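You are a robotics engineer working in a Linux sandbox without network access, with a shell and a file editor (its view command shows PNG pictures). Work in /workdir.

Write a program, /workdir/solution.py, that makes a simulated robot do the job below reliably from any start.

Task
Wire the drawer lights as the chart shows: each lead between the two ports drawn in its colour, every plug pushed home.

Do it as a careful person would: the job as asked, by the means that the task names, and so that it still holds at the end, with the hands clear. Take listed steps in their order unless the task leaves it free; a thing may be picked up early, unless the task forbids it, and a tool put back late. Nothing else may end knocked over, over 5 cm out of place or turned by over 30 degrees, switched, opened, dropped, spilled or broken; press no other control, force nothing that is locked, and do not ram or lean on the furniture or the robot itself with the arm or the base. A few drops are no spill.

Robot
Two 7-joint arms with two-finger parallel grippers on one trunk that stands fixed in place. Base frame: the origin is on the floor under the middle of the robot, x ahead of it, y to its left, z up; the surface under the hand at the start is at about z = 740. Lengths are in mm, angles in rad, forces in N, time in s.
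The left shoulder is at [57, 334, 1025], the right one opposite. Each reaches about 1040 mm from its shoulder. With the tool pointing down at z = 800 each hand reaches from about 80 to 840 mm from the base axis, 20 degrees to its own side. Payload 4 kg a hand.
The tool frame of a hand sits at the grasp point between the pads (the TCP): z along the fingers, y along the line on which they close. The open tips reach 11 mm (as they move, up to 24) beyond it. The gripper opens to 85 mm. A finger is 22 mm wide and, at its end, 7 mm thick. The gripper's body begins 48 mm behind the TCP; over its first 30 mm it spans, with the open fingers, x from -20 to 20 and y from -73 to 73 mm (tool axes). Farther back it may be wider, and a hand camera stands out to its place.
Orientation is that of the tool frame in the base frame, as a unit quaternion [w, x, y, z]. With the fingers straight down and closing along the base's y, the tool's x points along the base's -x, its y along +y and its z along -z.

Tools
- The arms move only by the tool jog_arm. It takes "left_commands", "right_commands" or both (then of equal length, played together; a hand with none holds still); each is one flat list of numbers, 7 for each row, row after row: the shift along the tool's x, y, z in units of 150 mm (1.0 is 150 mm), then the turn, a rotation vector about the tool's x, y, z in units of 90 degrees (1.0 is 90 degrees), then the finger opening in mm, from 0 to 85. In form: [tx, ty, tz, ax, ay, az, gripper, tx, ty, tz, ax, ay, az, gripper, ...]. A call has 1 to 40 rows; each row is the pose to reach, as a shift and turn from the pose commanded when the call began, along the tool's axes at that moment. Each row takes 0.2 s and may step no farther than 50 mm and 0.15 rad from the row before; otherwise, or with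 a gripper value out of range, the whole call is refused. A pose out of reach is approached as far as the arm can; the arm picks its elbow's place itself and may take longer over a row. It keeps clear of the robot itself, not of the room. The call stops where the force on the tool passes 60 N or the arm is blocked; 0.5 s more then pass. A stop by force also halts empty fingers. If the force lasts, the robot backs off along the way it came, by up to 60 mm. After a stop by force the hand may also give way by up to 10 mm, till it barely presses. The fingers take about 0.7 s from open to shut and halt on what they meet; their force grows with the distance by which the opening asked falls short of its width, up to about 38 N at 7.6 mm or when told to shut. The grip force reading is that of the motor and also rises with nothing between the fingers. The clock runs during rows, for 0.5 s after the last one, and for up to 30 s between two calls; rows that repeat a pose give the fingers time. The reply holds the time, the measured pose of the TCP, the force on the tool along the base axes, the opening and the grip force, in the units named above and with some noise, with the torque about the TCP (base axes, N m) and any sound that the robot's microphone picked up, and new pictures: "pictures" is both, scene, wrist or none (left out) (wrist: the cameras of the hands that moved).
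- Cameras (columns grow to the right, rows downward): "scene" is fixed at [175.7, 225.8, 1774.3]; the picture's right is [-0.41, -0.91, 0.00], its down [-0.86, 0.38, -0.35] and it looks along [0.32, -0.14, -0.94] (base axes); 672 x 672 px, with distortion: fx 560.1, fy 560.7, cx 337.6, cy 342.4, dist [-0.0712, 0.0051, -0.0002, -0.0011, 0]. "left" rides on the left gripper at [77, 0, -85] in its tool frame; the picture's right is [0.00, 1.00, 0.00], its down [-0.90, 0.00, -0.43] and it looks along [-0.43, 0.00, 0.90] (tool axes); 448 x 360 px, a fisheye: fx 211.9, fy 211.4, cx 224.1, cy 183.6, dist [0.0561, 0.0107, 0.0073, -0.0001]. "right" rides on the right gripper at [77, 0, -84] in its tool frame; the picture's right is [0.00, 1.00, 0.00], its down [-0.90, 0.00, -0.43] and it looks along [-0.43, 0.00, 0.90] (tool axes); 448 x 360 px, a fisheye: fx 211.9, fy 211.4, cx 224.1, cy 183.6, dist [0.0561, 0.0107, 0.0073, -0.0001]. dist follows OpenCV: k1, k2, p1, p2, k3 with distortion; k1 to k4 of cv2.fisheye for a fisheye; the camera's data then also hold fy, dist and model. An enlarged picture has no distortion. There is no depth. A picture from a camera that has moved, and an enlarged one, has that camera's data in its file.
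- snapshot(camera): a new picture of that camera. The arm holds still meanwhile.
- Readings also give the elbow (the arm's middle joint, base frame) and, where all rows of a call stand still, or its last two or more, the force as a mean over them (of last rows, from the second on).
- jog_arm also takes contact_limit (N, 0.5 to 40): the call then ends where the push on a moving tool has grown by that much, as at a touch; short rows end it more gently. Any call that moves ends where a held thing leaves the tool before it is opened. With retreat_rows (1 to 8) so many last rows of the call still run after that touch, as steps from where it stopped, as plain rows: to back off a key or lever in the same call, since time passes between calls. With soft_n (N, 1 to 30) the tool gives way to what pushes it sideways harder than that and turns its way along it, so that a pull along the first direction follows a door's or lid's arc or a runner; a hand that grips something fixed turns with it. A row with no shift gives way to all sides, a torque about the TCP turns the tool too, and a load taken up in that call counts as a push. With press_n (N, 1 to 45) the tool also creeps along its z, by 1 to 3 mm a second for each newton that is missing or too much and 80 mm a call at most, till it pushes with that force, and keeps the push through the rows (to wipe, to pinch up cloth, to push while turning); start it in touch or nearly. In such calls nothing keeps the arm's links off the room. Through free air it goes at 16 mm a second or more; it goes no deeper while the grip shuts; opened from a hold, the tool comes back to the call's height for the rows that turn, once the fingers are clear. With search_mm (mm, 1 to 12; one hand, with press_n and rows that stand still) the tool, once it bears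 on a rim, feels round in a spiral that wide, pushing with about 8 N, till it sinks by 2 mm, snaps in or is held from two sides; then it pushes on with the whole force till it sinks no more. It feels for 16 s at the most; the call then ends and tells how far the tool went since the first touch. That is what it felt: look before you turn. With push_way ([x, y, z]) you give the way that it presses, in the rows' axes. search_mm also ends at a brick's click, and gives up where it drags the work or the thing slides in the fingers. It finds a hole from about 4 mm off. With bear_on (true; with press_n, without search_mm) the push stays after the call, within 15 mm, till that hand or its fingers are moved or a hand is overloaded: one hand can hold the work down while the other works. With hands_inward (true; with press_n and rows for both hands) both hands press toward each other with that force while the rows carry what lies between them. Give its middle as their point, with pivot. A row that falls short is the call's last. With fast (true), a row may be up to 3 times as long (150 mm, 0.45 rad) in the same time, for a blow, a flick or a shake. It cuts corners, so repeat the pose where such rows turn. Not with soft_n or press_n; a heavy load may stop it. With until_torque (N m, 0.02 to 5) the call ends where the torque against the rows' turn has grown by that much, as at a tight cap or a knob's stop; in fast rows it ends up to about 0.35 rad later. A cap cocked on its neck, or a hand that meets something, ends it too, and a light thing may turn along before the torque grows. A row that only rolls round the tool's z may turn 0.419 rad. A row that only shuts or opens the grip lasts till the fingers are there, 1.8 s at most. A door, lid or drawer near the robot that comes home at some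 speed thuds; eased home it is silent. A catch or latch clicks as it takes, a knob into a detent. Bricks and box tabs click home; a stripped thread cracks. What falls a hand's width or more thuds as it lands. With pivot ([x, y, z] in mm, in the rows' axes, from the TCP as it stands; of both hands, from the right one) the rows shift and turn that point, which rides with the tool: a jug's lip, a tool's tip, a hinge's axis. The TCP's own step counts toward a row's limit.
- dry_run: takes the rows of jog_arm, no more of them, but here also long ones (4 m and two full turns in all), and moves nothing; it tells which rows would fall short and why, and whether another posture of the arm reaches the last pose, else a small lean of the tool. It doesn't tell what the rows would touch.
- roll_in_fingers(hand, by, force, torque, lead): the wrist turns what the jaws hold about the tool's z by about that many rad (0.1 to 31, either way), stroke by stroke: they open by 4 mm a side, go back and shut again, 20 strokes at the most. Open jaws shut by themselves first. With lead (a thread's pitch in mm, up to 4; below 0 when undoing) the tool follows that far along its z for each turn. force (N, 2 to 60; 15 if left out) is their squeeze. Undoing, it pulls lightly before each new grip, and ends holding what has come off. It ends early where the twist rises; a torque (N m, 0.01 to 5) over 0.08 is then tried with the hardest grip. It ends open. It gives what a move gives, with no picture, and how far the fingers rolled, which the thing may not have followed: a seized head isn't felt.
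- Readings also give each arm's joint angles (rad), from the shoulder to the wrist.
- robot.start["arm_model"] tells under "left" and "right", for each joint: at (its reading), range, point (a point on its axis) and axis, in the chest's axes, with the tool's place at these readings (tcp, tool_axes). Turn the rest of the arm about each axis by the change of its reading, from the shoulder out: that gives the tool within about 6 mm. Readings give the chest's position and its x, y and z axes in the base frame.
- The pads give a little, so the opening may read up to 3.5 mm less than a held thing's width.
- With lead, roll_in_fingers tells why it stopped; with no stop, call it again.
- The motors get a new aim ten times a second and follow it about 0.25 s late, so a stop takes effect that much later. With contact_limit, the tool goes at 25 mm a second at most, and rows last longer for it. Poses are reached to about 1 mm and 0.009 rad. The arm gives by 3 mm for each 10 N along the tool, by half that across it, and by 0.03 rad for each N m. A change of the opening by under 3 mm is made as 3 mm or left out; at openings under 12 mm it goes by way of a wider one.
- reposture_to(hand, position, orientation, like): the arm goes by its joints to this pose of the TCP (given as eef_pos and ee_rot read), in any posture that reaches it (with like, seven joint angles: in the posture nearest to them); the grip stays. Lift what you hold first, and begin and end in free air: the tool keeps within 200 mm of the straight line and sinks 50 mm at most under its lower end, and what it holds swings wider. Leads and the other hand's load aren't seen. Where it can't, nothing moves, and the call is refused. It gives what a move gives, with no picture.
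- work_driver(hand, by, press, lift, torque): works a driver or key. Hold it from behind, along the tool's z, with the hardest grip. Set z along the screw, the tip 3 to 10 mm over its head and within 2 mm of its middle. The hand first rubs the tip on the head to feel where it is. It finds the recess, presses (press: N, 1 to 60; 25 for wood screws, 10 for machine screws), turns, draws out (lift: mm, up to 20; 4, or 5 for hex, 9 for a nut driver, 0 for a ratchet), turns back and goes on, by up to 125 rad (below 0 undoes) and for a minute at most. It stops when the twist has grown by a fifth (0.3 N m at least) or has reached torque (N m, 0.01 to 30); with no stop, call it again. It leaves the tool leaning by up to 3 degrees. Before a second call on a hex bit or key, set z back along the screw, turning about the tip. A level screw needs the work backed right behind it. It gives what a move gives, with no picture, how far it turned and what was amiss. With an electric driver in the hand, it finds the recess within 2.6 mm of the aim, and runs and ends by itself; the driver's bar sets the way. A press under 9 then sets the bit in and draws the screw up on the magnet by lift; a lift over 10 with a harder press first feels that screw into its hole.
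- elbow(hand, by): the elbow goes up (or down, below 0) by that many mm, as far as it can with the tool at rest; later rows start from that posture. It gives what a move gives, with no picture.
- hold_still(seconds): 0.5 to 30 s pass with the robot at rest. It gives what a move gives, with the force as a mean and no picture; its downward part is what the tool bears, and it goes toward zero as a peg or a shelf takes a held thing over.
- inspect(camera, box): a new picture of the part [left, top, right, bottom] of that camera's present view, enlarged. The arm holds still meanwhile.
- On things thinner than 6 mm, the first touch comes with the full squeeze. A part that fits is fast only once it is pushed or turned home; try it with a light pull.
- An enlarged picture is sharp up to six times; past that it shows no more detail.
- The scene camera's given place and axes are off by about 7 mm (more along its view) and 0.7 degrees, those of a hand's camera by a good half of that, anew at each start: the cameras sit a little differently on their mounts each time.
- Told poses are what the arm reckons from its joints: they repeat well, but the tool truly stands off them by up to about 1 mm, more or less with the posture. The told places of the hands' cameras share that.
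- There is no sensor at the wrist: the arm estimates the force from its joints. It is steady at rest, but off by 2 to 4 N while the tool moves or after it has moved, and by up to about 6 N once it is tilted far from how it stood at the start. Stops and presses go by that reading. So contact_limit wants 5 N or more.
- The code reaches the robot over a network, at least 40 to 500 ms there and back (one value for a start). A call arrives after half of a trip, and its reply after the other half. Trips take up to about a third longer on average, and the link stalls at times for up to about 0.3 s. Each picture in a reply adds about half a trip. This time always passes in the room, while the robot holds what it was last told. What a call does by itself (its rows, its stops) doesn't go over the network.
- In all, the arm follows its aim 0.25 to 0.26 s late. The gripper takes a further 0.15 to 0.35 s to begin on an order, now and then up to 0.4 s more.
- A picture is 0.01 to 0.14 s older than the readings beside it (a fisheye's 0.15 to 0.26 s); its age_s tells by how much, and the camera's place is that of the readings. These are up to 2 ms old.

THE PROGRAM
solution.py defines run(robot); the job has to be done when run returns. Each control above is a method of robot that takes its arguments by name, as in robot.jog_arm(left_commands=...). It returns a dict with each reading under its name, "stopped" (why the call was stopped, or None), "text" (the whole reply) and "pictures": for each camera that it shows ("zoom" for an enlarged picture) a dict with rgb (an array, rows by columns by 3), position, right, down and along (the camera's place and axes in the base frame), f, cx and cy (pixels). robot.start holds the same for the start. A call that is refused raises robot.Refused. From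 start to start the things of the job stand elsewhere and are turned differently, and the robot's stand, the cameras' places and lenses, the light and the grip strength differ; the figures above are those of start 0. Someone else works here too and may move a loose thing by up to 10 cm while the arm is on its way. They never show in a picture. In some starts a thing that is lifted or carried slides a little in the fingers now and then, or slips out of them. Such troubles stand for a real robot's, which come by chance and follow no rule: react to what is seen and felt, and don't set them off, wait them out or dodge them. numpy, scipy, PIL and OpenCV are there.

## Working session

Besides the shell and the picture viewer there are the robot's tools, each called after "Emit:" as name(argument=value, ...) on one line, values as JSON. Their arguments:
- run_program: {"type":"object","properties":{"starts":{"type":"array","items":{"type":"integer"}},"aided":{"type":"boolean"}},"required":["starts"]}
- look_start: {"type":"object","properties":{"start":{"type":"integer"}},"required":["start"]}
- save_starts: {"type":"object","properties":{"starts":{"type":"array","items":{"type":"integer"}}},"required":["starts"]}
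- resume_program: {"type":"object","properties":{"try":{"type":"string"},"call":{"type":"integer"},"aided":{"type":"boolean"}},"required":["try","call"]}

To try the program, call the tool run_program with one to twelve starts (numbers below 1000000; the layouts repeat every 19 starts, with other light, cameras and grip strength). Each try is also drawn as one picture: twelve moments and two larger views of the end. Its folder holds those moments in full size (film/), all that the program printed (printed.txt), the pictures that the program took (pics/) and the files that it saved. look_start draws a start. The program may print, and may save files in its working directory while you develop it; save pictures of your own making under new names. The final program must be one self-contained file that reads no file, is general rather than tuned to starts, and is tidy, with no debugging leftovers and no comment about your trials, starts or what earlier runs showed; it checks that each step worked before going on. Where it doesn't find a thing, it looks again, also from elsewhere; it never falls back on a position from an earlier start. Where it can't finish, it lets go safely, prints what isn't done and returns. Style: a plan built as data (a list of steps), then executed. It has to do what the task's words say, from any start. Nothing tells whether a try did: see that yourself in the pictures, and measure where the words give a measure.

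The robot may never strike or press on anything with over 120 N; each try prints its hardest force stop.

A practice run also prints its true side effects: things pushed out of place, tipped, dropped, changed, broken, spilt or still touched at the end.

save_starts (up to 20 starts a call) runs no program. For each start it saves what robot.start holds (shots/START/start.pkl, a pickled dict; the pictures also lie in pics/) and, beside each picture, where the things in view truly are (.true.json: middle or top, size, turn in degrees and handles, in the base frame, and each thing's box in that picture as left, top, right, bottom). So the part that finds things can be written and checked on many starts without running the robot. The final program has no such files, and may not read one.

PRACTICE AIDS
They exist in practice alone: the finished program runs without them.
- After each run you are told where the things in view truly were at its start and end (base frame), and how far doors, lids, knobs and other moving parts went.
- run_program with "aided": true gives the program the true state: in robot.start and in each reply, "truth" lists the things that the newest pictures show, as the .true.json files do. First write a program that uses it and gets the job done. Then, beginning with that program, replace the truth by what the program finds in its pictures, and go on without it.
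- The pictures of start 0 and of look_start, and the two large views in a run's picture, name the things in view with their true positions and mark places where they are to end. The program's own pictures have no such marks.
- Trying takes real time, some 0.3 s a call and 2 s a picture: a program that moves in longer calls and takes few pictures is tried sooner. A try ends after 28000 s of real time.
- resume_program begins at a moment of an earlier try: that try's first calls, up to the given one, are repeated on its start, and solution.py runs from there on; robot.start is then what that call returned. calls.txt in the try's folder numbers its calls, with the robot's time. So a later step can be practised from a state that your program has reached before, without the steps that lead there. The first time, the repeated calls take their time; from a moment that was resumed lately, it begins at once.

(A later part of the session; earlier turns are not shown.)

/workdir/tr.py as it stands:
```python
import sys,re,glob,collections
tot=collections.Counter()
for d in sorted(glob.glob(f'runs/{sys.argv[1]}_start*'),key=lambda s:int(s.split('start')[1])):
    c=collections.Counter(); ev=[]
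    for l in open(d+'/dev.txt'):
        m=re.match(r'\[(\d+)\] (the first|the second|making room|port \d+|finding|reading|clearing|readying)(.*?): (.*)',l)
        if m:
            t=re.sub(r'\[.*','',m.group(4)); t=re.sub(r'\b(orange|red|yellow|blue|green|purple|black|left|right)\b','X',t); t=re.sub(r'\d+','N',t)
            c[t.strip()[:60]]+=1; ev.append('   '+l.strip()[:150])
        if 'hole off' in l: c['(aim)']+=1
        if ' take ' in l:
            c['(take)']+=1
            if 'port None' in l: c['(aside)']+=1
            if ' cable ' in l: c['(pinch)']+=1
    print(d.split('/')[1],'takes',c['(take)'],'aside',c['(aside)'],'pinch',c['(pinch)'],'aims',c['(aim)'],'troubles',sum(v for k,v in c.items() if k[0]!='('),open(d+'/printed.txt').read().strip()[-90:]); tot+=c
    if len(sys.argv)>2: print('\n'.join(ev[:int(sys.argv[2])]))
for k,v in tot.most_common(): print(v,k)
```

```bash
cd /workdir; cat src/c_ports.py src/d_colour.py src/e_plugs.py
```

```text
# ---------------------------------------------------------------- the rail and its ports

def circle(radius, count, across):
    angles = np.linspace(0.0, 2.0 * np.pi, count, endpoint=False)[:, None]
    return radius * (np.cos(angles) * across + np.sin(angles) * UP)


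def hole_middle(view, grey, near, inward):
    """The middle of the dark hole close to a point, in the upright plane through that point."""
    across = np.cross(UP, inward)
    u, v = np.meshgrid(np.arange(-5.0, 5.01, 0.125), np.arange(-5.0, 5.01, 0.125))
    radius = np.hypot(u, v)
    for _ in range(4):
        patch = view.sample(grey, near + u[..., None] * across + v[..., None] * UP)
        dark, pale = np.median(patch[radius < 1.5]), np.median(patch[(radius > 4.4) & (radius < 5.0)])
        weight = np.clip(2.0 * (pale - patch) / max(pale - dark, 1.0) - 0.5, 0.0, 1.0) * (radius < 5.0) + 1e-6
        near = near + across * np.average(u, weights=weight) + UP * np.average(v, weights=weight)
    return near


def port_likeness(view, grey, points, inward):
    """For each point, up to 1: how cleanly a dark hole in a pale ring shows there."""
    across = np.cross(UP, inward)
    hole = view.sample(grey, points[:, None] + np.vstack([circle(r, 8, across) for r in (0.6, 1.5)]))
    ring = view.sample(grey, points[:, None] + np.vstack([circle(r, 16, across) for r in (4.9, 6.2)]))
    contrast = ring.mean(axis=1) - hole.mean(axis=1)
    margin = np.percentile(ring, 6, axis=1) - hole.max(axis=1)
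    whole = view.sees(points[:, None] + circle(RING_RADIUS, 8, across)).all(axis=1)
    return margin / np.maximum(contrast, 1.0) * (contrast > 0.25 * ring.mean(axis=1) + 5.0) * whole


def find_ports(view, inward):
    """The ports in a picture, placed as if they were at their usual height."""
    grey = cv2.GaussianBlur(view.rgb.astype(np.float32).mean(axis=2), (0, 0), 0.6)
    spots = []
    for size in (1.2, 2.0, 3.3, 5.5, 9.0):
        dip = cv2.GaussianBlur(grey, (0, 0), 1.8 * size) - cv2.GaussianBlur(grey, (0, 0), size)
        spots.append(np.argwhere((dip == ndimage.maximum_filter(dip, int(3 * size) | 1)) & (dip > 3.0))[:, ::-1])
    spots = np.vstack(spots)
    spots = spots[view.rays(spots)[:, 2] < -0.2]
    if not len(spots):
        return []
    points = view.on_plane(spots, (TABLE_Z + PORT_HEIGHT) * UP, UP)
    ports = []
    for point in points[port_likeness(view, grey, points, inward) > 0.2]:
        if all(np.linalg.norm(point - port) > 8.0 for port in ports):
            point = hole_middle(view, grey, point, inward)
            if port_likeness(view, grey, point[None], inward)[0] > 0.6:
                ports.append(point)
    return ports


class Port(namedtuple("Port", "at colour seen")):
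    """A port, the colour that the chart gives it, and where each hand's camera places it."""

    def place_for(self, arm):
        return self.seen.get(arm.name, self.at)


class Rail:
    """The line on which the ports lie.  Places are given as (before, along): how far before the
    ports' faces, and how far to the left."""

    def __init__(self, points):
        points = np.array(points)
        self.origin = points.mean(axis=0)
        self.yaw = -np.degrees(np.arctan(np.polyfit(points[:, 1], points[:, 0], 1)[0]))
        self.inward, self.leftward = heading(self.yaw), heading(self.yaw + 90.0)
        self.table = self.origin[2] - PORT_HEIGHT
        self.ports = []           # from left to right
        self.wired = set()        # numbers of the ports that hold their plug

    def before(self, point):
        return (self.origin - point) @ self.inward

    def along(self, point):
        return point @ self.leftward

    def place(self, before, along, height):
        """The point at that place and that height over the table."""
        point = self.origin - before * self.inward + (along - self.along(self.origin)) * self.leftward
        return point + (height - PORT_HEIGHT) * UP

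    def numbers_of(self, colour):
        return [number for number, port in enumerate(self.ports) if port.colour == colour]

    def anchors_of(self, colour):
        """The ports in which a lead is plugged already."""
        return [self.ports[number].at for number in self.numbers_of(colour) if number in self.wired]

    def span_of(self, colour):
        """How far along the rail the right and the left port of a lead lie."""
        return sorted(self.along(self.ports[number].at) for number in self.numbers_of(colour))

    def covered(self, points, colours, margin=0.0):
        """How many of these leads, once they are wired, hang over each point."""
        return sum((self.along(points) > right - 25.0 - margin) & (self.along(points) < left + 25.0 + margin)
                   & (self.before(points) < LOOP + margin) for right, left in map(self.span_of, colours))

    def outside(self, points, margin=0.0):
        """By how far each point misses the bare table before the rail, less a margin all round."""
        misses = [BOARD_EDGE - self.before(points), self.before(points) - TABLE_DEPTH]
        if self.ports:
            left, right = (self.along(self.ports[number].at) for number in (0, -1))
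            misses += [self.along(points) - left - TABLE_END, right - TABLE_END - self.along(points)]
        return np.maximum(np.max(misses, axis=0) + margin, 0.0)

    def grid(self, nearest, farthest):
        """Places for a plug on the table, between these distances before the rail."""
        left, right = (self.along(self.ports[number].at) for number in (0, -1))
        return np.array([self.place(before, along, BARREL_RADIUS) for before in range(nearest, farthest + 1, 21)
                         for along in np.arange(right - 150.0, left + 100.0, 20.0)])

    def cramps(self, spot, yaw):
        """Whether a hand that reaches down to the table there would meet a device or a wired plug."""
        forward, left = heading(yaw), heading(yaw + 90.0)
        stubs = [self.ports[n].at - out * self.inward - spot for n in self.wired for out in range(0, 51, 5)]
        return (self.before(spot) < 4.0 + 18.0 * abs(forward @ self.inward) + 52.0 * abs(left @ self.inward)
                or any(abs(stub @ forward) < 16.0 and abs(stub @ left) < 26.0 for stub in stubs))


def longest_row(points, tolerance):
    """The most points that lie on one line across the robot's front."""
    best = []
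    for a, b in itertools.combinations(points, 2):
        if abs(a[1] - b[1]) > max(30.0, 3.0 * abs(a[0] - b[0])):
            normal = unit(np.cross(UP, b - a))
            row = [p for p in points if abs((p - a) @ normal) < tolerance]
            best = max(best, row, key=len)
    return best


def glimpse_rail(arm):
    """Find the rail roughly, from afar."""
    for x, y, height in ((400, 170, 200), (500, 120, 170), (330, 100, 200), (500, 270, 170), (580, 170, 200)):
        arm.travel(Pose(np.array([x, arm.side * y, TABLE_Z + height]), pitch=15.0))
        row = longest_row(find_ports(arm.zoom_ahead(-90, -44, 90, 136), heading(0.0)), 4.0)
        if len(row) >= 3:
            return Rail(row)
    raise Trouble("the rail of ports was not found")


def adjust(sightings, guesses, port_z=None):
    """Bundle adjustment: the error of the camera's mount and the places of the ports."""
    def misfit(x):
        places, out = x[6:].reshape(-1, 3), [x[:3] / 20.0, x[3:6] / 2.0]
        for picture, numbers, pixels in sightings:
            view = View(picture, x[:6])
            scale = np.linalg.norm(places[numbers] - view.at, axis=1, keepdims=True) / view.f
            out.append(((view.project(places[numbers]) - pixels) * scale).ravel())
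        return np.concatenate(out + [0.3 * (places[:, 2] - (port_z or np.median(places[:, 2])))])

    fit = least_squares(misfit, np.concatenate([np.zeros(6), np.ravel(guesses)]), loss="soft_l1", f_scale=0.3)
    return fit.x[:6], fit.x[6:].reshape(-1, 3)


def survey_rail(arm, stride):
    """Look along the rail as far as the arm reaches.  Returns the sightings and the ports' rough places."""
    rail = glimpse_rail(arm)
    arm.mount = np.zeros(6)
    sightings, guesses = [], []

    def station(along, yaw=0.0, pitch=15.0, distance=190.0):
        return arm.facing(rail.place(0.0, along, PORT_HEIGHT), distance, Pose(None, rail.yaw + yaw, pitch))

    def observe(pose, half):
        arm.travel(pose, over=TABLE_Z + 100.0)
        view = arm.zoom_ahead(-half, -half, half, half)
        seen = [p for p in find_ports(view, rail.inward) if abs(rail.before(p)) < 30.0]
        numbers = []
        for point in seen:
            gaps = [abs(rail.along(point - guess)) for guess in guesses] + [18.0]
            numbers.append(int(np.argmin(gaps)))
            if numbers[-1] == len(guesses):
                guesses.append(point)
        if seen:
            sightings.append((view.picture, numbers, view.project(np.array(seen))))
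        return seen

    centre = rail.along(rail.origin)
    for way in (arm.side, -arm.side):
        along = centre if way == arm.side else centre + way * stride
        while arm.side * along > -130.0 and not arm.overreach(station(along, pitch=22.0)):
            seen = observe(station(along, pitch=22.0 if arm.overreach(station(along)) else 15.0), 125)
            if len(guesses) >= 3:
                rail = Rail(longest_row(guesses, 8.0))
            if not any(way * (rail.along(p) - along) > 10.0 for p in seen):
                break
            along += way * stride
    middle = min((rail.along(g) for g in guesses), key=lambda along: abs(along - arm.side * 130.0))
    for yaw, pitch, distance in ((30, 25, 170), (30, 2, 200), (-30, 2, 200), (-30, 25, 170), (0, 28, 240)):
        observe(station(middle, yaw, pitch, distance), 90)
    return sightings, guesses


def calibrate(arm, sightings, guesses, port_z=None):
    """Set the arm's camera right and return the ports that it saw more than once."""
    arm.mount, places = adjust(sightings, guesses, port_z)
    counts = Counter(number for _, numbers, _ in sightings for number in numbers)
    ports = longest_row([place for number, place in enumerate(places) if counts[number] > 1], 3.0)
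    if len(ports) < 3:
        raise Trouble(f"the {arm.name} camera saw too few ports")
    return ports

# ---------------------------------------------------------------- colours and the chart

HUES = {"red": 2.0, "orange": 22.0, "yellow": 46.0, "green": 134.0, "blue": 221.0, "purple": 276.0}
COLOURS = [*HUES, "black"]


def disc(width):
    return cv2.getStructuringElement(cv2.MORPH_ELLIPSE, (width, width))


def balanced(rgb):
    """The picture scaled so that its grey background is (1, 1, 1)."""
    image = rgb.astype(np.float32) + 1.0
    pixels = image[::4, ::4].reshape(-1, 3)
    level = pixels.max(axis=1)
    grey = pixels.min(axis=1) > 0.62 * level
    grey &= level >= np.percentile(level[grey], 45) if grey.any() else True
    return image / (np.median(pixels[grey], axis=0) if grey.any() else np.float32(128.0))


def colour_strengths(image):
    """For each colour, how strongly each pixel of a balanced picture shows it (about 0.5 in full)."""
    hue = cv2.cvtColor(image, cv2.COLOR_RGB2HSV)[..., 0]
    chroma = image.max(axis=2) - image.min(axis=2)
    vivid = chroma / (image.max(axis=2) + 0.12)
    gaps = np.array([np.abs(wrap(hue - value)) for value in HUES.values()])
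    nearest = gaps.argmin(axis=0)
    strengths = {colour: vivid * (nearest == n) * (gaps[n] < 30.0) for n, colour in enumerate(HUES)}
    strengths["black"] = -0.5 * np.log(image.max(axis=2) + 2.0 * np.maximum(chroma - 0.1, 0.0) + 0.05)
    return strengths


def colour_shares(image, width):
    """For each colour, the share (0 to 1) of each pixel that it covers.  Black counts only where it is at most
    width pixels across and much darker than its surroundings, and not in the shadow of another colour."""
    strengths, shares = colour_strengths(image), {}
    for colour in HUES:
        strong = strengths[colour][strengths[colour] > 0.2]
        full = max(np.percentile(strong, 85), 0.36) if len(strong) > 50 else 0.5
        shares[colour] = np.clip((strengths[colour] / full - 0.45) / 0.3, 0.0, 1.0)
    around = cv2.morphologyEx(np.maximum(strengths["black"], -0.03), cv2.MORPH_OPEN, disc(width))
    dark = cv2.morphologyEx(strengths["black"] - around, cv2.MORPH_CLOSE, disc(7))
    full = np.maximum(cv2.dilate(cv2.blur(dark, (7, 7)), disc(21)), 0.33)
    coloured = cv2.dilate(np.max(list(shares.values()), axis=0), disc(7))
    shares["black"] = np.clip((dark / full - 0.5) / 0.25, 0.0, 1.0) * (1.0 - coloured)
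    return shares


def chart_order(view):
    """The colours of the chart's ports from left to right; none if it cannot be read.  Just below the
    drawn devices a line across the sheet meets every lead twice; the longest order that many lines show wins."""
    image = cv2.GaussianBlur(view.rgb.astype(np.float32) + 1.0, (0, 0), 0.5)
    ground = cv2.morphologyEx(cv2.GaussianBlur(image, (0, 0), 0.8), cv2.MORPH_CLOSE, disc(11))
    level = ground.min(axis=2) * (ground.min(axis=2) > 0.65 * ground.max(axis=2))
    inked = image / ground
    strengths = colour_strengths(inked)
    ink = np.where(inked.max(axis=2) < 0.6, len(COLOURS), 0).astype(np.uint8)
    for number, colour in enumerate(HUES):
        ink[(strengths[colour] > 0.2) & (np.ptp(inked, axis=2) > 0.16)] = number + 1
    ink[level < 0.7 * np.percentile(level, 92)] = 255
    votes = {count: Counter() for count in range(2 * len(COLOURS), 2, -2)}
    for angle in range(-24, 25, 2):
        turn = cv2.getRotationMatrix2D((ink.shape[1] / 2, ink.shape[0] / 2), angle, 1.0)
        for row in cv2.warpAffine(ink, turn, ink.shape[::-1], flags=cv2.INTER_NEAREST):
            runs = [list(run) for marked, run in itertools.groupby(row.tolist(), bool) if marked]
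            strokes = [255 if len(run) > 10 else max(set(run), key=run.count) for run in runs if len(run) > 1]
            for count, tally in votes.items():
                for order in (strokes[first:first + count] for first in range(len(strokes) - count + 1)):
                    if 255 not in order and all(order.count(number) == 2 for number in order):
                        tally[tuple(COLOURS[number - 1] for number in reversed(order))] += 1
    for tally in votes.values():
        (order, most), (_, next_most) = [*tally.most_common(2), ((), 0), ((), 0)][:2]
        if most >= 8:
            return order if most >= 3 * next_most else ()
    return ()

# ---------------------------------------------------------------- plugs in pictures


class Plug(namedtuple("Plug", "colour at axis")):
    """The middle of a plug's barrel and the way its pin points."""

    @property
    def tip(self):
        return self.at + PIN_TIP * self.axis

    @property
    def yaw(self):
        return yaw_of(self.axis)

    def into(self, pose):
        """The plug in the frame of the tool."""
        return self._replace(at=(self.at - pose.at) @ pose.axes, axis=self.axis @ pose.axes)

    def out_of(self, pose):
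        """A plug given in the frame of the tool, in the base frame."""
        return self._replace(at=pose.at + pose.axes @ self.at, axis=pose.axes @ self.axis)


class TableMap:
    """A picture laid flat on the table at 1 mm a pixel: rows run along yaw, columns to its left."""

    def __init__(self, view, rail, middle, yaw, length, width):
        self.view, self.yaw = view, yaw
        ahead, aside = np.mgrid[-length:length + 1, -width:width + 1].astype(float)
        self.points = middle + ahead[..., None] * heading(yaw) + aside[..., None] * heading(yaw + 90.0)
        shrink = view.f / np.linalg.norm(middle - view.at)
        image = cv2.GaussianBlur(balanced(view.rgb), (0, 0), max(0.3, 0.3 * shrink))
        self.seen = view.sees_past_fingers(self.points)
        bare = self.seen & (rail.outside(self.points) <= 0.0)
        flat = np.where(bare[..., None], view.sample(image, self.points), np.float32(1.0))
        self.shares = {colour: share.astype(np.float32) for colour, share in colour_shares(flat, 31).items()}

    def holds(self, points):
        """Whether each of these points lies in the seen part of the map."""
        offset = points - self.points[0, 0]
        cells = [offset @ heading(self.yaw + turn) for turn in (0.0, 90.0)]
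        return ndimage.map_coordinates(self.seen, cells, order=0)

    def shows(self, point):
        return self.holds(point + 24.0 * np.array([heading(turn) for turn in range(0, 360, 45)])).all()

    def seeming_place(self, point):
        """Where a point above the table shows on the map."""
        return self.view.on_plane(self.view.project(point), self.points[0, 0], UP)

    def cable_places(self, colour):
        """Places at which a cable of this colour runs alone and about straight, with its direction there."""
        share = cv2.GaussianBlur(self.shares[colour], (0, 0), 1.5)
        down, across = np.gradient(share)
        twice = ndimage.gaussian_filter((down + 1j * across) ** 2, 5.0)
        straight = np.abs(twice) > 0.85 * ndimage.gaussian_filter(down ** 2 + across ** 2, 5.0)
        middle = (share > 0.55) & (share > 0.9 * ndimage.maximum_filter(share, 3))
        thin = cv2.blur(self.shares[colour], (13, 13)) < 0.5
        spots = np.argwhere(straight & middle & thin & ndimage.binary_erosion(self.seen, iterations=16))
        return [Plug(colour, self.points[r, c], heading(self.yaw + 90.0 + np.angle(twice[r, c], deg=True) / 2.0))
                for r, c in spots[np.unique(spots // 8, axis=0, return_index=True)[1]]]

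    def near(self, plug):
        """For each pixel, how far it lies ahead of the plug's middle and how far beside its axis."""
        offset = self.points - plug.at
        return offset @ heading(plug.yaw), np.abs(offset @ heading(plug.yaw + 90.0))

    def cables_round(self, plug):
        """The share of each pixel that is covered by cables and plugs other than this plug."""
        ahead, aside = self.near(plug)
        itself = ((np.abs(ahead) < BARREL + 3.0) & (aside < BARREL_RADIUS + 2.0)
                  | (ahead > -50.0) & (ahead < PIN_TIP + 2.0) & (aside < 6.0))
        return np.max([share * ~itself if colour in (plug.colour, "black") else share
                       for colour, share in self.shares.items()], axis=0)

    def clutter(self, plug):
        """The area of cable that lies over the plug's barrel and the area under the fingers that take it."""
        ahead, aside = self.near(plug)
        cables = self.cables_round(plug)
        over = cables[(ahead > -17.0) & (ahead < 12.0) & (aside < BARREL_RADIUS - 0.5)].sum()
        return float(over), float(cables[(ahead > -17.0) & (ahead < 11.0) & (aside < 19.0)].sum())


def plug_pattern(angle):
    """Weights that answer to a plug on the map which points angle degrees left of the rows' way."""
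    rows, columns = np.mgrid[-26:27, -26:27]
    c, s = np.cos(np.radians(angle)), np.sin(np.radians(angle))
    ahead, aside = rows * c + columns * s, np.abs(columns * c - rows * s)
    zones = ((1.0, (np.abs(ahead) < 12.5) & (aside < 5.5)),
             (-0.3, (np.abs(ahead) < 13.0) & (aside > 8.0) & (aside < 11.0)),
             (0.35, (ahead < -14.0) & (ahead > -24.0) & (aside < 2.6)),
             (-0.15, (ahead < -17.0) & (ahead > -24.0) & (aside > 5.5) & (aside < 8.0)),
             (-0.4, (ahead > 15.5) & (ahead < 22.0) & (aside < 5.5)))
    return sum(weight * zone / zone.sum() for weight, zone in zones).astype(np.float32)


PATTERNS = {angle: plug_pattern(angle) for angle in range(0, 360, 10)}


def find_plugs(flat, colour, least=0.9):
    """The plugs of one colour on a map, the clearest first, each with its score."""
    share = flat.shares[colour]
    thick = cv2.blur(share, (9, 9)) > 0.6
    if not thick.any():
        return []
    rows, columns = np.nonzero(thick)
    window = np.s_[max(rows.min() - 35, 0):rows.max() + 36, max(columns.min() - 35, 0):columns.max() + 36]
    scores = np.array([cv2.filter2D(share[window], -1, pattern, borderType=cv2.BORDER_CONSTANT)
                       for pattern in PATTERNS.values()])
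    best = scores.max(axis=0) * ndimage.binary_erosion(flat.seen[window], iterations=16, border_value=1)
    found = []
    while best.max() > least:
        spot = np.unravel_index(best.argmax(), best.shape)
        axis = heading(flat.yaw + list(PATTERNS)[scores[:, spot[0], spot[1]].argmax()])
        plug = Plug(colour, flat.points[window][spot], axis)
        found.append((plug, float(best.max())))
        offset = flat.points[window] - plug.at
        best[(np.abs(offset @ axis + 6.0) < 30.0) & (np.abs(offset @ np.cross(UP, axis)) < 10.0)] = 0.0
    return found


# Rows (along, radius, normal along, normal outward) on the surface of the barrel and of the tail.
FLANK = [(along, BARREL_RADIUS, 0.0, 1.0) for along in np.arange(-11.0, 11.1, 2.0)]
TAIL = [(along, 2.75 + 0.136 * (along - TAIL_END), -0.135, 0.99) for along in np.arange(-22.5, -15.9, 0.8)]


def plug_outline(plug, eye, flanks=True):
    """Points on a plug's outline as seen from the eye, and the outward normal at each."""
    sight = unit(plug.at - eye)
    aside = unit(np.cross(plug.axis, sight))
    away = np.cross(aside, plug.axis)
    slant = (plug.axis @ sight) / (away @ sight)
    points, normals = [], []
    for along, radius, lean, out in FLANK * flanks + TAIL:
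        ray = plug.at + along * plug.axis - eye
        cosine = np.clip((-lean * (plug.axis @ ray) - out * radius) / (out * (away @ ray)), -1.0, 1.0)
        for side in (-1.0, 1.0):
            radial = cosine * away + side * np.sqrt(1.0 - cosine ** 2) * aside
            points.append(plug.at + along * plug.axis + radius * radial)
            normals.append(lean * plug.axis + out * radial)
    for end, fillet in ((1.0, 1.2), (-1.0, 1.2)):
        half = -np.sign(end * slant)
        for angle in np.radians(np.arange(-66.0, 67.0, 6.0)):
            radial = half * np.cos(angle) * away + np.sin(angle) * aside
            if end < 0.0 and abs(np.sin(angle)) * BARREL_RADIUS < 4.6:
                continue
            rim = plug.at + end * (BARREL - fillet) * plug.axis + (BARREL_RADIUS - fillet) * radial
            ray = unit(rim - eye)
            normal = unit(abs(radial @ ray) * end * plug.axis + abs(plug.axis @ ray) * radial)
            points.append(rim + fillet * normal)
            normals.append(normal)
    return np.array(points), np.array(normals)


def edge_offsets(view, strength, points, normals, reach):
    """How far out along each normal the colour ends, and how sure (0 to 1) that edge is."""
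    steps = np.arange(-reach - 0.6, reach + 0.65, 0.1)
    lines = points[:, None] + steps[:, None] * normals[:, None]
    fall = -10.0 * ndimage.gaussian_filter1d(view.sample(strength, lines), 2.0, axis=1, order=1)[:, 6:-6]
    where = (fall * np.exp(-0.7 * (steps[6:-6] / reach) ** 2)).argmax(axis=1)
    steepness = fall[np.arange(len(points)), where]
    return steps[6:-6][where], np.clip((steepness - 0.05) / 0.12, 0.0, 1.0) * view.sees(points)


def fit_plug(guess, views, stiffness, flanks=True):
    """Fit the plug's outline to its edges in the views.  Stiffness weighs leaving the guess: shifts
    ahead, aside and up, then swings of the pin aside and up (mm at the tip).  Blur may make the
    outline swell in each view.  Returns the plug and the share of its outline that was found."""
    aside = unit(np.cross(UP, guess.axis))
    frame = np.array([guess.axis, aside, np.cross(guess.axis, aside)])
    strengths = [cv2.GaussianBlur(colour_strengths(balanced(v.rgb))[guess.colour], (0, 0), 1.0) for v in views]
    stiffness = np.diag([*stiffness] + [1.0] * len(views))
    state, plug = np.zeros(len(stiffness)), guess
    for reach in (5.0, 4.0, 3.0, 2.0, 1.5, 1.0, 0.7, 0.7):
        slopes, offsets, weights = [], [], []
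        for view, strength, swell in zip(views, strengths, np.eye(len(views))):
            points, normals = plug_outline(plug, view.at, flanks)
            offset, sure = edge_offsets(view, strength, points + (swell @ state[5:]) * normals, normals, reach)
            lever = ((points - plug.at) @ plug.axis / PIN_TIP)[:, None]
            swelling = np.tile(swell, (len(points), 1))
            slopes.append(np.hstack([normals @ frame.T, lever * (normals @ frame[1:].T), swelling]))
            offsets.append(offset)
            weights.append(sure)
        slopes, offsets, weights = np.vstack(slopes), np.concatenate(offsets), np.concatenate(weights)
        change, firm = np.zeros(len(state)), stiffness + np.diag([0.0] * 5 + [300.0 * (reach > 1.0)] * len(views))
        for tolerance in (0.6, 0.25, 0.25, 0.25, 0.25):
            weighted = slopes.T * weights / (1.0 + ((offsets - slopes @ change) / (reach * tolerance)) ** 2)
            change = np.linalg.solve(weighted @ slopes + firm, weighted @ offsets - firm @ state)
        state = state + change
        plug = guess._replace(at=guess.at + state[:3] @ frame, axis=unit(guess.axis + state[3:5] @ frame[1:] / PIN_TIP))
    fit_plug.state, fit_plug.left = state, offsets - slopes @ change  # dev
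    return plug, float(np.mean((weights > 0.3) & (np.abs(offsets - slopes @ change) < 0.4)))
```

```bash
cd /workdir; python tr.py 022 40 | cut -c1-220; cat sh.py calls.py resume.sh build.sh
```

```text
022_start19 takes 16 aside 2 pinch 0 aims 15 troubles 0 All leads are wired.

022_start20 takes 15 aside 1 pinch 0 aims 14 troubles 0 All leads are wired.

022_start21 takes 16 aside 2 pinch 0 aims 14 troubles 0 All leads are wired.

022_start22 takes 15 aside 1 pinch 0 aims 15 troubles 0 All leads are wired.

022_start23 takes 16 aside 2 pinch 0 aims 14 troubles 0 All leads are wired.

022_start24 takes 18 aside 2 pinch 0 aims 28 troubles 2 All leads are wired.
   [318] the second black plug: the black plug did not go into its port
   [400] the second black plug: the black plug did not go into its port
022_start27 takes 17 aside 3 pinch 0 aims 14 troubles 0 All leads are wired.

022_start29 takes 18 aside 2 pinch 0 aims 16 troubles 2 All leads are wired.
   [339] the first yellow plug: the left arm met something on its way to [679. 281. 798.]
   [648] the first green plug: the right arm met something on its way to [653. -21. 870.]
022_start30 takes 31 aside 2 pinch 0 aims 15 troubles 16 All leads are wired.
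   [362] the second purple plug: the fingers shut to 0 mm, not on the purple plug alone
   [625] the first green plug: the right arm met something on its way to [654. -70. 870.]
   [652] the first green plug: the right arm met something on its way to [654. -70. 870.]
   [680] the first green plug: the right arm met something on its way to [654. -70. 870.]
   [706] the first green plug: the right arm met something on its way to [654.  77. 870.]
   [734] the first green plug: the right arm met something on its way to [654.  77. 870.]
   [760] the first green plug: the right arm met something on its way to [654.  77. 870.]
   [788] the first green plug: the right arm met something on its way to [654. -70. 870.]
   [815] the first green plug: the right arm met something on its way to [654.  77. 870.]
   [843] the first green plug: the right arm met something on its way to [654.  77. 870.]
   [861] the first green plug: the green plug could not be measured
   [883] the second green plug: the right arm met something on its way to [654.  77. 870.]
   [911] the second green plug: the right arm met something on its way to [654.  77. 870.]
   [939] the second green plug: the right arm met something on its way to [654. -70. 870.]
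   [1061] port 12 from the left (black): the black plug has come out
   [1063] port 12 from the left (black): it has no plug yet
022_start31 takes 16 aside 2 pinch 0 aims 14 troubles 0 All leads are wired.

022_start32 takes 16 aside 2 pinch 0 aims 15 troubles 0 All leads are wired.

022_start33 takes 16 aside 2 pinch 0 aims 14 troubles 0 All leads are wired.

210 (take)
188 (aim)
23 (aside)
14 the X arm met something on its way to
2 the X plug did not go into its port
1 the fingers shut to N mm, not on the X plug alone
1 the X plug could not be measured
1 the X plug has come out
1 it has no plug yet
# sh.py RUN:call,call ... -> montage of the last zoom picture at or before each call
import sys
from mont import *
ims=[]
for a in sys.argv[1:]:
    r,cs=a.split(':'); L=REC(r)
    for c in map(int,cs.split(',')):
        while L[c][0]!='inspect': c-=1
        ims.append(tag(fit(pic(L[c])['rgb'],448),f'{r[-7:]} {c}'))
save('v/a.png',mont(ims,min(len(ims),4)))
import sys
from mont import *
L=REC(sys.argv[1])
for i in range(int(sys.argv[2]),min(int(sys.argv[3])+1,len(L))):
    n,kw,r=L[i]
    h='left' if ('left_commands' in kw or kw.get('hand')=='left' or kw.get('camera')=='left') else 'right'
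    o={k:v for k,v in kw.items() if 'commands' not in k and k not in('hand','camera','box')}
    if 'clock' in r and h+'_eef_pos' in r:
        c=kw.get(h+'_commands',[]); extra=[l for l in r['text'].splitlines() if l.startswith(('heard','note')) or 'short' in l]
        print(i,n,h[0],len(c)//7,o,r['clock'],r[h+'_eef_pos'],'F',r[h+'_contact_force'],'op',r[h+'_opening'],(r[h+'_joint angles'],r[h+'_elbow']) if len(sys.argv)>4 else '',(r['stopped'] or '')[:150],extra or '')
    else: print(i,n,h[0],r.get('text','')[:200] if n!='inspect' else '')
# resume.sh RUN CALL experiment.py
cd /workdir; python -c "
import pickle,base64
print('STATE=',base64.b64encode(pickle.load(open('runs/$1/states.pkl','rb'))[$2]))" > /tmp/state.py; cat $3 >> /tmp/state.py; sh build.sh /tmp/state.py
cd /workdir; cat src/[a-h]_*.py > lib.py; cat src/[a-h]_*.py $1 dev_rec.py > solution.py; python -c "import ast;ast.parse(open('solution.py').read())"
```

```bash
cd /workdir; grep -n "" runs/022_start24/dev.txt | awk -F'[][]' '{print}' | sed -n '/STEP making room for the black/,/STEP making room for the [^b]/p' | cut -c1-230 | head -120
```

```text
46:[176] STEP making room for the black lead
47:[183]  find green -257 [(532.0, -238.0, -30, 1.34, 0.0, 41.0), (511.0, -279.0, -30, 1.34, 0.0, 53.0)]
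48:[184]  take green  [ 532. -238.  746.] right [-30.   0.   0.] port None cost 10 clock 346.0 [(529.0, -237.0, 1190.0, -30.0, 0.0, 0.0), (623.0, -412.0, 1190.0, -0.0, 16.0, -2.0), (623.0, -412.0, 820.0, -0.0, 0.0, 0.0)]
49:[187]   first [ 532.  -237.7  746.1] -27.3 1.0 guess [ 532. -238.  746.] -30
50:[190]   plug [ 532.3 -238.2  745.4] -27.1 1.4 1.0 [ 0. 70.] over table -0.8
51:[190]   grasp z 768.1 shift 0.0
52:[196]   opening 12.7 held [-3.3 -0.1 22.1] [-1.    -0.002 -0.001] [-0.  -0.1  0.6]
53:[199]   in hand [-2.7 -0.5 22.1] [-1.    -0.001 -0.001] tip [-24.3  -0.5  22.1] 1.0 12.7
54:[203]   laid down [ 623. -412.  769.] 0 meant [ 623. -412.  820.]
55:[211] STEP the first black plug
56:[214]  find black -189 [(624.0, -167.0, -20, 1.34, 0.0, 0.0), (594.0, -211.0, -30, 1.34, 0.0, 0.0)]
57:[215]  take black  [ 594. -211.  746.] right [-30.   0.   0.] port 13 cost -1 clock 433.2 [(574.0, -209.0, 1190.0, -30.0, 6.0, 6.0), (584.0, -182.0, 1190.0, -0.0, 8.0, 2.0), (584.0, -182.0, 1060.0, -0.0, 0.0, 0.0), (652.0, -342
58:[218]   first [ 593.6 -211.3  746.1] -27.1 1.0 guess [ 594. -211.  746.] -30
59:[221]   plug [ 593.7 -211.6  745.4] -26.8 0.7 1.0 [0. 6.] over table -0.7
60:[221]   grasp z 765.1 shift 0.0
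61:[225]   opening 12.7 held [-2.6 -0.  18.9] [-1.    -0.002  0.003] [ 0.2 -0.1 -0.2]
62:[228]   in hand [-3.3 -0.5 18.8] [-1.     0.001  0.002] tip [-24.9  -0.5  18.9] 1.0 12.7
63:[233]   in hand [-3.  -0.3 18.9] [-1.    -0.001  0.003] tip [-24.6  -0.3  18.9] 1.0 12.7
64:[233]   hole off [-0.   -0.06  0.06] [0.92]
65:[236]   push 14.0 tip [ 4.2  0.2 -1.1] [-11.3, -2.1, 1.0] [-0.3 -0.2  0.1]  497.4
66:[237]   push 20.0 tip [ 7.6  0.2 -1. ] [-15.5, -2.9, 2.9] [-0.2 -0.6 -0.1]  499.1
67:[238]   push 27.0 tip [ 9.8 -0.  -1.8] [-26.8, -2.3, 6.1] [ 0.  -1.5  0. ] heard: snap 500.9
68:[239]   eased [ 9.5 -0.1 -1.6] [-0.1, -2.3, -4.4]
69:[243]   home? black [ 0.8 -0.1  0. ] 1.0
70:[243] STEP the second black plug
71:[246]  find black -181 [(513.0, -181.0, 70, 1.22, 1.0, 135.0)]
72:[247]  take black  [ 513. -181.  746.] right [70.  0.  0.] port 11 cost 13 clock 513.5 [(653.0, -204.0, 870.0, -0.0, 0.0, 0.0)]
73:[250]   first [ 514.7 -181.6  746.1] 79.1 0.79 guess [ 513. -181.  746.] 70
74:[253]   plug [ 513.5 -182.3  748.7] 73.0 -12.3 0.6 [  1. 118.] over table 2.6
75:[253]   grasp z 768.1 shift 0.0
76:[259]   opening 12.7 held [-2.7 -0.3 19.4] [-0.977 -0.001  0.213] [-0.2  0.2  0.1]
77:[262]   in hand [-3.8 -0.2 19.5] [-0.977  0.003  0.213] tip [-24.9  -0.2  24.1] 0.57 12.7
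78:[266]   in hand [-4.5 -0.2 19.6] [-0.977  0.006  0.213] tip [-25.6  -0.1  24.2] 0.55 12.7
79:[266]   hole off [0.   0.39 0.38] [-0.]
80:[270]   push 14.0 tip [ 0.7  0.5 -1.8] [-17.2, -3.7, 4.0] [-0.3 11.8  0.1]  558.1
81:[274]   in hand [-4.6 -0.4 19.6] [-0.977  0.008  0.213] tip [-25.7  -0.3  24.2] 0.57 12.7
82:[274]   hole off [0.   0.11 0.44] [-3.02]
83:[277]   push 14.0 tip [ 0.9  0.4 -0.5] [-16.0, -2.3, 3.0] [ 0.2 11.7 -0. ]  568.1
84:[281]   in hand [-4.5 -0.4 19.6] [-0.977  0.007  0.213] tip [-25.6  -0.3  24.2] 0.55 12.7
85:[281]   hole off [-0.   -0.18  0.24] [-0.]
86:[285]   push 14.0 tip [ 0.8  0.5 -1. ] [-16.5, -2.4, 2.5] [-0.2 11.6  0.3]  579.2
87:[289]   in hand [-4.5 -0.2 19.6] [-0.977  0.006  0.213] tip [-25.6  -0.1  24.2] 0.55 12.7
88:[289]   hole off [0.   0.72 0.82] [-0.]
89:[293]   push 14.0 tip [ 1.1  0.3 -1.4] [-16.7, -3.1, 2.5] [-0.  11.7 -0.1]  590.6
90:[297]   in hand [-4.6 -0.4 19.6] [-0.977  0.006  0.213] tip [-25.7  -0.3  24.2] 0.53 12.7
91:[297]   hole off [0.   0.45 0.54] [-0.]
92:[301]   push 14.0 tip [ 1.6  0.9 -1.8] [-18.2, -3.4, 3.7] [-0.  11.7 -0.2]  602.0
93:[302]   push 20.0 tip [ 2.   0.7 -3.2] [-20.5, -2.9, 3.7] [-0.3 11.3 -0.4]  603.3
94:[303]   push 27.0 tip [ 4.   0.8 -6.3] [-24.0, -3.1, 1.3] [-0.3 10.8 -0.4]  604.8
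95:[304]   push 34.0 tip [  7.4   0.8 -10.3] [-25.8, -3.7, -1.7] [ 0.1 10.4 -0.5]  606.3
96:[305]   push 42.0 tip [ 15.    1.5 -12.5] [-23.8, -3.2, -5.1] [ 0.1 10.2 -0.4]  608.1
97:[309]   in hand [-3.8  1.  19.5] [-0.977 -0.002  0.213] tip [-24.9   1.   24.1] 0.41 12.7
98:[309]   hole off [ 0.    0.88 -5.26] [-1.31]
99:[313]   push 14.0 tip [ 9.2 -1.1  0.2] [-2.4, -0.4, -1.0] [-0.2 12.5  0.1]  620.8
100:[314]   push 20.0 tip [14.3 -0.4 -0.5] [-12.7, -2.8, 3.0] [-0.  11.7 -0.1]  622.9
101:[315]   push 27.0 tip [14.3 -0.3 -0.8] [-28.8, -5.2, 8.4] [-0.  10.6 -0.1]  624.9
102:[316]   push 34.0 tip [14.3 -0.4 -0.7] [-35.3, -5.1, 10.5] [-0.  10.2 -0.2]  626.2
103:[317]   push 42.0 tip [14.4 -0.4 -1. ] [-37.5, -3.2, 11.6] [ 0.1  9.8 -0.6]  627.7
104:[318] the second black plug: the black plug did not go into its port
105:[321]   laid down [ 531. -232.  771.] 60 meant [ 531. -232.  870.]
106:[329]   home? black [-1.2 -0.  -0. ] 0.22
107:[332]   home? black [-5.2 -0.1 -0. ] 0.18
108:[335]  find black -221 [(536.0, -223.0, 60, 1.26, 0.0, 0.0)]
109:[336]  take black  [ 536. -223.  746.] right [60.  0.  0.] port 11 cost -2 clock 673.8 [(653.0, -204.0, 870.0, -0.0, 0.0, 0.0)]
110:[339]   first [ 536.3 -221.8  746.1] 60.9 0.97 guess [ 536. -223.  746.] 60
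111:[342]   plug [ 536.  -221.7  746.8] 64.1 7.1 0.97 [0. 1.] over table 0.7
112:[342]   grasp z 765.1 shift 0.0
113:[347]   opening 12.7 held [-3.7 -0.1 18.1] [-0.993 -0.002 -0.118] [-0.4 -0.7  0. ]
114:[350]   in hand [-4.4 -0.5 17.9] [-0.993  0.    -0.119] tip [-25.9  -0.5  15.4] 1.0 12.7
115:[354]   in hand [-4.4 -0.4 17.9] [-0.993  0.002 -0.12 ] tip [-25.9  -0.4  15.3] 0.96 12.7
116:[354]   hole off [-0.   -0.08  0.2 ] [0.87]
117:[358]   push 14.0 tip [ 1.4  0.8 -0.6] [-18.4, -4.0, 3.3] [-0.2 -7.8 -0.2]  715.7
118:[359]   push 20.0 tip [ 1.4  0.9 -1. ] [-26.0, -5.6, 6.0] [-0.2 -8.3 -0.4]  717.0
119:[363]   in hand [-4.3 -0.3 17.9] [-0.993 -0.    -0.121] tip [-25.8  -0.3  15.3] 0.9 12.7
120:[363]   hole off [-0.   -0.17 -0.03] [0.89]
121:[365]   push 14.0 tip [ 1.3  0.4 -1. ] [-19.2, -3.9, 3.2] [ 0.2 -8.1  0.1]  726.3
122:[366]   push 20.0 tip [ 1.4  0.5 -1.2] [-25.8, -4.9, 4.7] [ 0.2 -8.5  0.1]  727.7
123:[370]   in hand [-4.3 -0.5 17.9] [-0.992  0.    -0.122] tip [-25.8  -0.5  15.3] 0.94 12.7
124:[370]   hole off [-0.   -0.31  0.09] [0.88]
125:[374]   push 14.0 tip [ 4.6  0.2 -4.3] [-9.1, -3.6, -2.7] [ 0.3 -7.7 -0.3]  739.2
126:[375]   push 20.0 tip [ 6.4  0.2 -4.1] [-17.9, -4.8, -0.4] [ 0.4 -8.3 -0.4]  740.9
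127:[376]   push 27.0 tip [ 6.9  0.3 -4. ] [-28.4, -6.4, 3.5] [ 0.5 -8.9 -0.4]  742.6
128:[377]   push 34.0 tip [ 7.   0.3 -4. ] [-32.5, -5.9, 4.5] [ 0.5 -9.6 -0.6]  744.1
129:[378]   push 42.0 tip [ 9.9  0.4 -4.3] [-33.0, -4.0, 2.9] [  0.6 -10.   -0.6]  745.6
130:[382]   in hand [-2.7 -0.3 18.2] [-0.992  0.001 -0.122] tip [-24.1  -0.3  15.5] 1.0 12.7
131:[382]   hole off [-0.   -0.24  0.03] [0.87]
132:[385]   push 14.0 tip [ 1.2  0.3 -0.2] [-17.3, -3.5, 4.3] [ 0.1 -8.  -0.1]  757.0
133:[389]   in hand [-2.7 -0.7 18.2] [-0.992  0.001 -0.123] tip [-24.2  -0.6  15.5] 1.0 12.3
134:[389]   hole off [-0.   -0.31  0.13] [0.88]
135:[391]   push 14.0 tip [ 1.3  0.1 -0.6] [-17.3, -3.4, 3.0] [ 0.1 -8.1 -0.4]  766.1
136:[392]   push 20.0 tip [ 1.3  0.3 -0.7] [-24.7, -4.4, 5.3] [ 0.2 -8.5 -0.6]  767.4
137:[396]   in hand [-2.7 -0.4 18.2] [-0.992 -0.001 -0.124] tip [-24.1  -0.4  15.5] 1.0 12.3
138:[396]   hole off [-0.   -0.17  0.13] [0.84]
139:[398]   push 14.0 tip [ 1.3  0.9 -0.9] [-18.5, -4.1, 3.0] [ 0.2 -8.4 -0.1]  776.9
140:[399]   push 20.0 tip [ 1.2  1.3 -1.8] [-25.5, -5.1, 4.9] [ 0.2 -8.9 -0.2]  778.2
141:[400] the second black plug: the black plug did not go into its port
142:[403]   laid down [ 468. -232.  767.] 60 meant [ 468. -232.  870.]
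143:[411]   home? black [-1.2  0.  -0. ] 0.21
144:[414]   home? black [-5.1  0.  -0. ] 0.16
145:[417]  find black -225 [(466.0, -227.0, 90, 1.26, 0.0, 2.0)]
146:[418]  take black  [ 466. -227.  746.] right [90.  0.  0.] port 11 cost 0 clock 825.5 [(653.0, -204.0, 870.0, -0.0, 0.0, 0.0)]
147:[421]   first [ 467.9 -227.8  746.1] 83.0 0.99 guess [ 466. -227.  746.] 90
148:[424]   plug [ 467.4 -228.   747.8] 85.3 4.7 0.93 [0. 0.] over table 1.7
149:[424]   grasp z 765.8 shift 0.0
150:[430]   opening 12.7 held [-3.  -0.2 17.6] [-0.997 -0.    -0.082] [-0.1 -0.1 -0.3]
151:[433]   in hand [-3.7 -0.5 17.5] [-0.996 -0.    -0.084] tip [-25.2  -0.5  15.7] 1.0 12.7
152:[437]   in hand [-3.6 -0.5 17.5] [-0.996  0.002 -0.085] tip [-25.1  -0.5  15.7] 0.84 12.7
153:[437]   hole off [-0.   -0.19  0.12] [0.88]
154:[441]   push 14.0 tip [ 3.9  0.  -5.2] [-7.1, -0.7, -7.0] [-0.  -6.   0.3]  872.3
155:[442]   push 20.0 tip [ 5.8  0.2 -5.2] [-17.2, -3.2, -1.8] [ 0.1 -6.5  0.2]  873.8
156:[443]   push 27.0 tip [ 6.3  0.3 -5. ] [-28.1, -4.4, 2.6] [ 0.2 -7.1  0.1]  875.3
157:[444]   push 34.0 tip [ 6.4  0.2 -5.1] [-32.1, -4.2, 3.0] [ 0.  -7.8 -0.1]  876.9
158:[445]   push 42.0 tip [ 6.3  0.2 -5.5] [-33.2, -2.7, 2.1] [ 0.2 -8.6 -0.2]  878.4
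159:[449]   in hand [-3.5 -0.5 17.5] [-0.996  0.003 -0.086] tip [-25.   -0.5  15.6] 1.0 12.7
160:[449]   hole off [-0.   -0.4   0.14] [0.88]
161:[453]   push 14.0 tip [ 0.6  0.2 -0.8] [-18.9, -3.1, 3.2] [-0.1 -6.1 -0.3]  890.9
162:[457]   in hand [-3.3 -0.4 17.5] [-0.996  0.001 -0.087] tip [-24.8  -0.4  15.6] 0.96 12.7
163:[457]   hole off [0.   0.01 0.11] [0.86]
164:[461]   push 14.0 tip [ 4.   0.1 -1.9] [-11.6, -3.2, -0.3] [-0.1 -5.6 -0.1]  902.5
165:[462]   push 20.0 tip [ 5.9 -0.1 -1.4] [-19.2, -4.0, 2.4] [-0.2 -6.  -0.2]  904.0
```

```bash
cd /workdir; python sh.py 022_start24:253,262,266,309,342,354,382,424,433,437,449,457; sed -n 165,172p runs/022_start24/dev.txt | cut -c1-200
```

```text
[462]   push 20.0 tip [ 5.9 -0.1 -1.4] [-19.2, -4.0, 2.4] [-0.2 -6.  -0.2]  904.0
[463]   push 27.0 tip [ 8.8  0.1 -1.4] [-25.0, -5.4, 4.3] [-0.1 -6.7 -0.2] heard: snap 905.5
[464]   eased [ 9.2  0.  -1.3] [0.5, -1.1, -4.0]
[468]   home? black [-0.6 -0.1  0. ] 0.88
[468] STEP making room for the purple lead
[474]  find yellow -111 [(547.0, -42.0, 40, 1.35, 0.0, 139.0), (611.0, -183.0, 0, 1.34, 0.0, 26.0)]
[475]  take yellow  [ 611. -183.  746.] right [-0.  0.  0.] port None cost 2 clock 921.0 [(574.0, -183.0, 1190.0, -0.0, 8.0, 2.0), (603.0, 88.0, 1190.0, -0.0, 25.0, 20.0), (603.0, 88.0, 820.0, -0.0, 0
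[478]   first [ 610.3 -183.2  746.1] -4.0 1.0 guess [ 611. -183.  746.] 0
```

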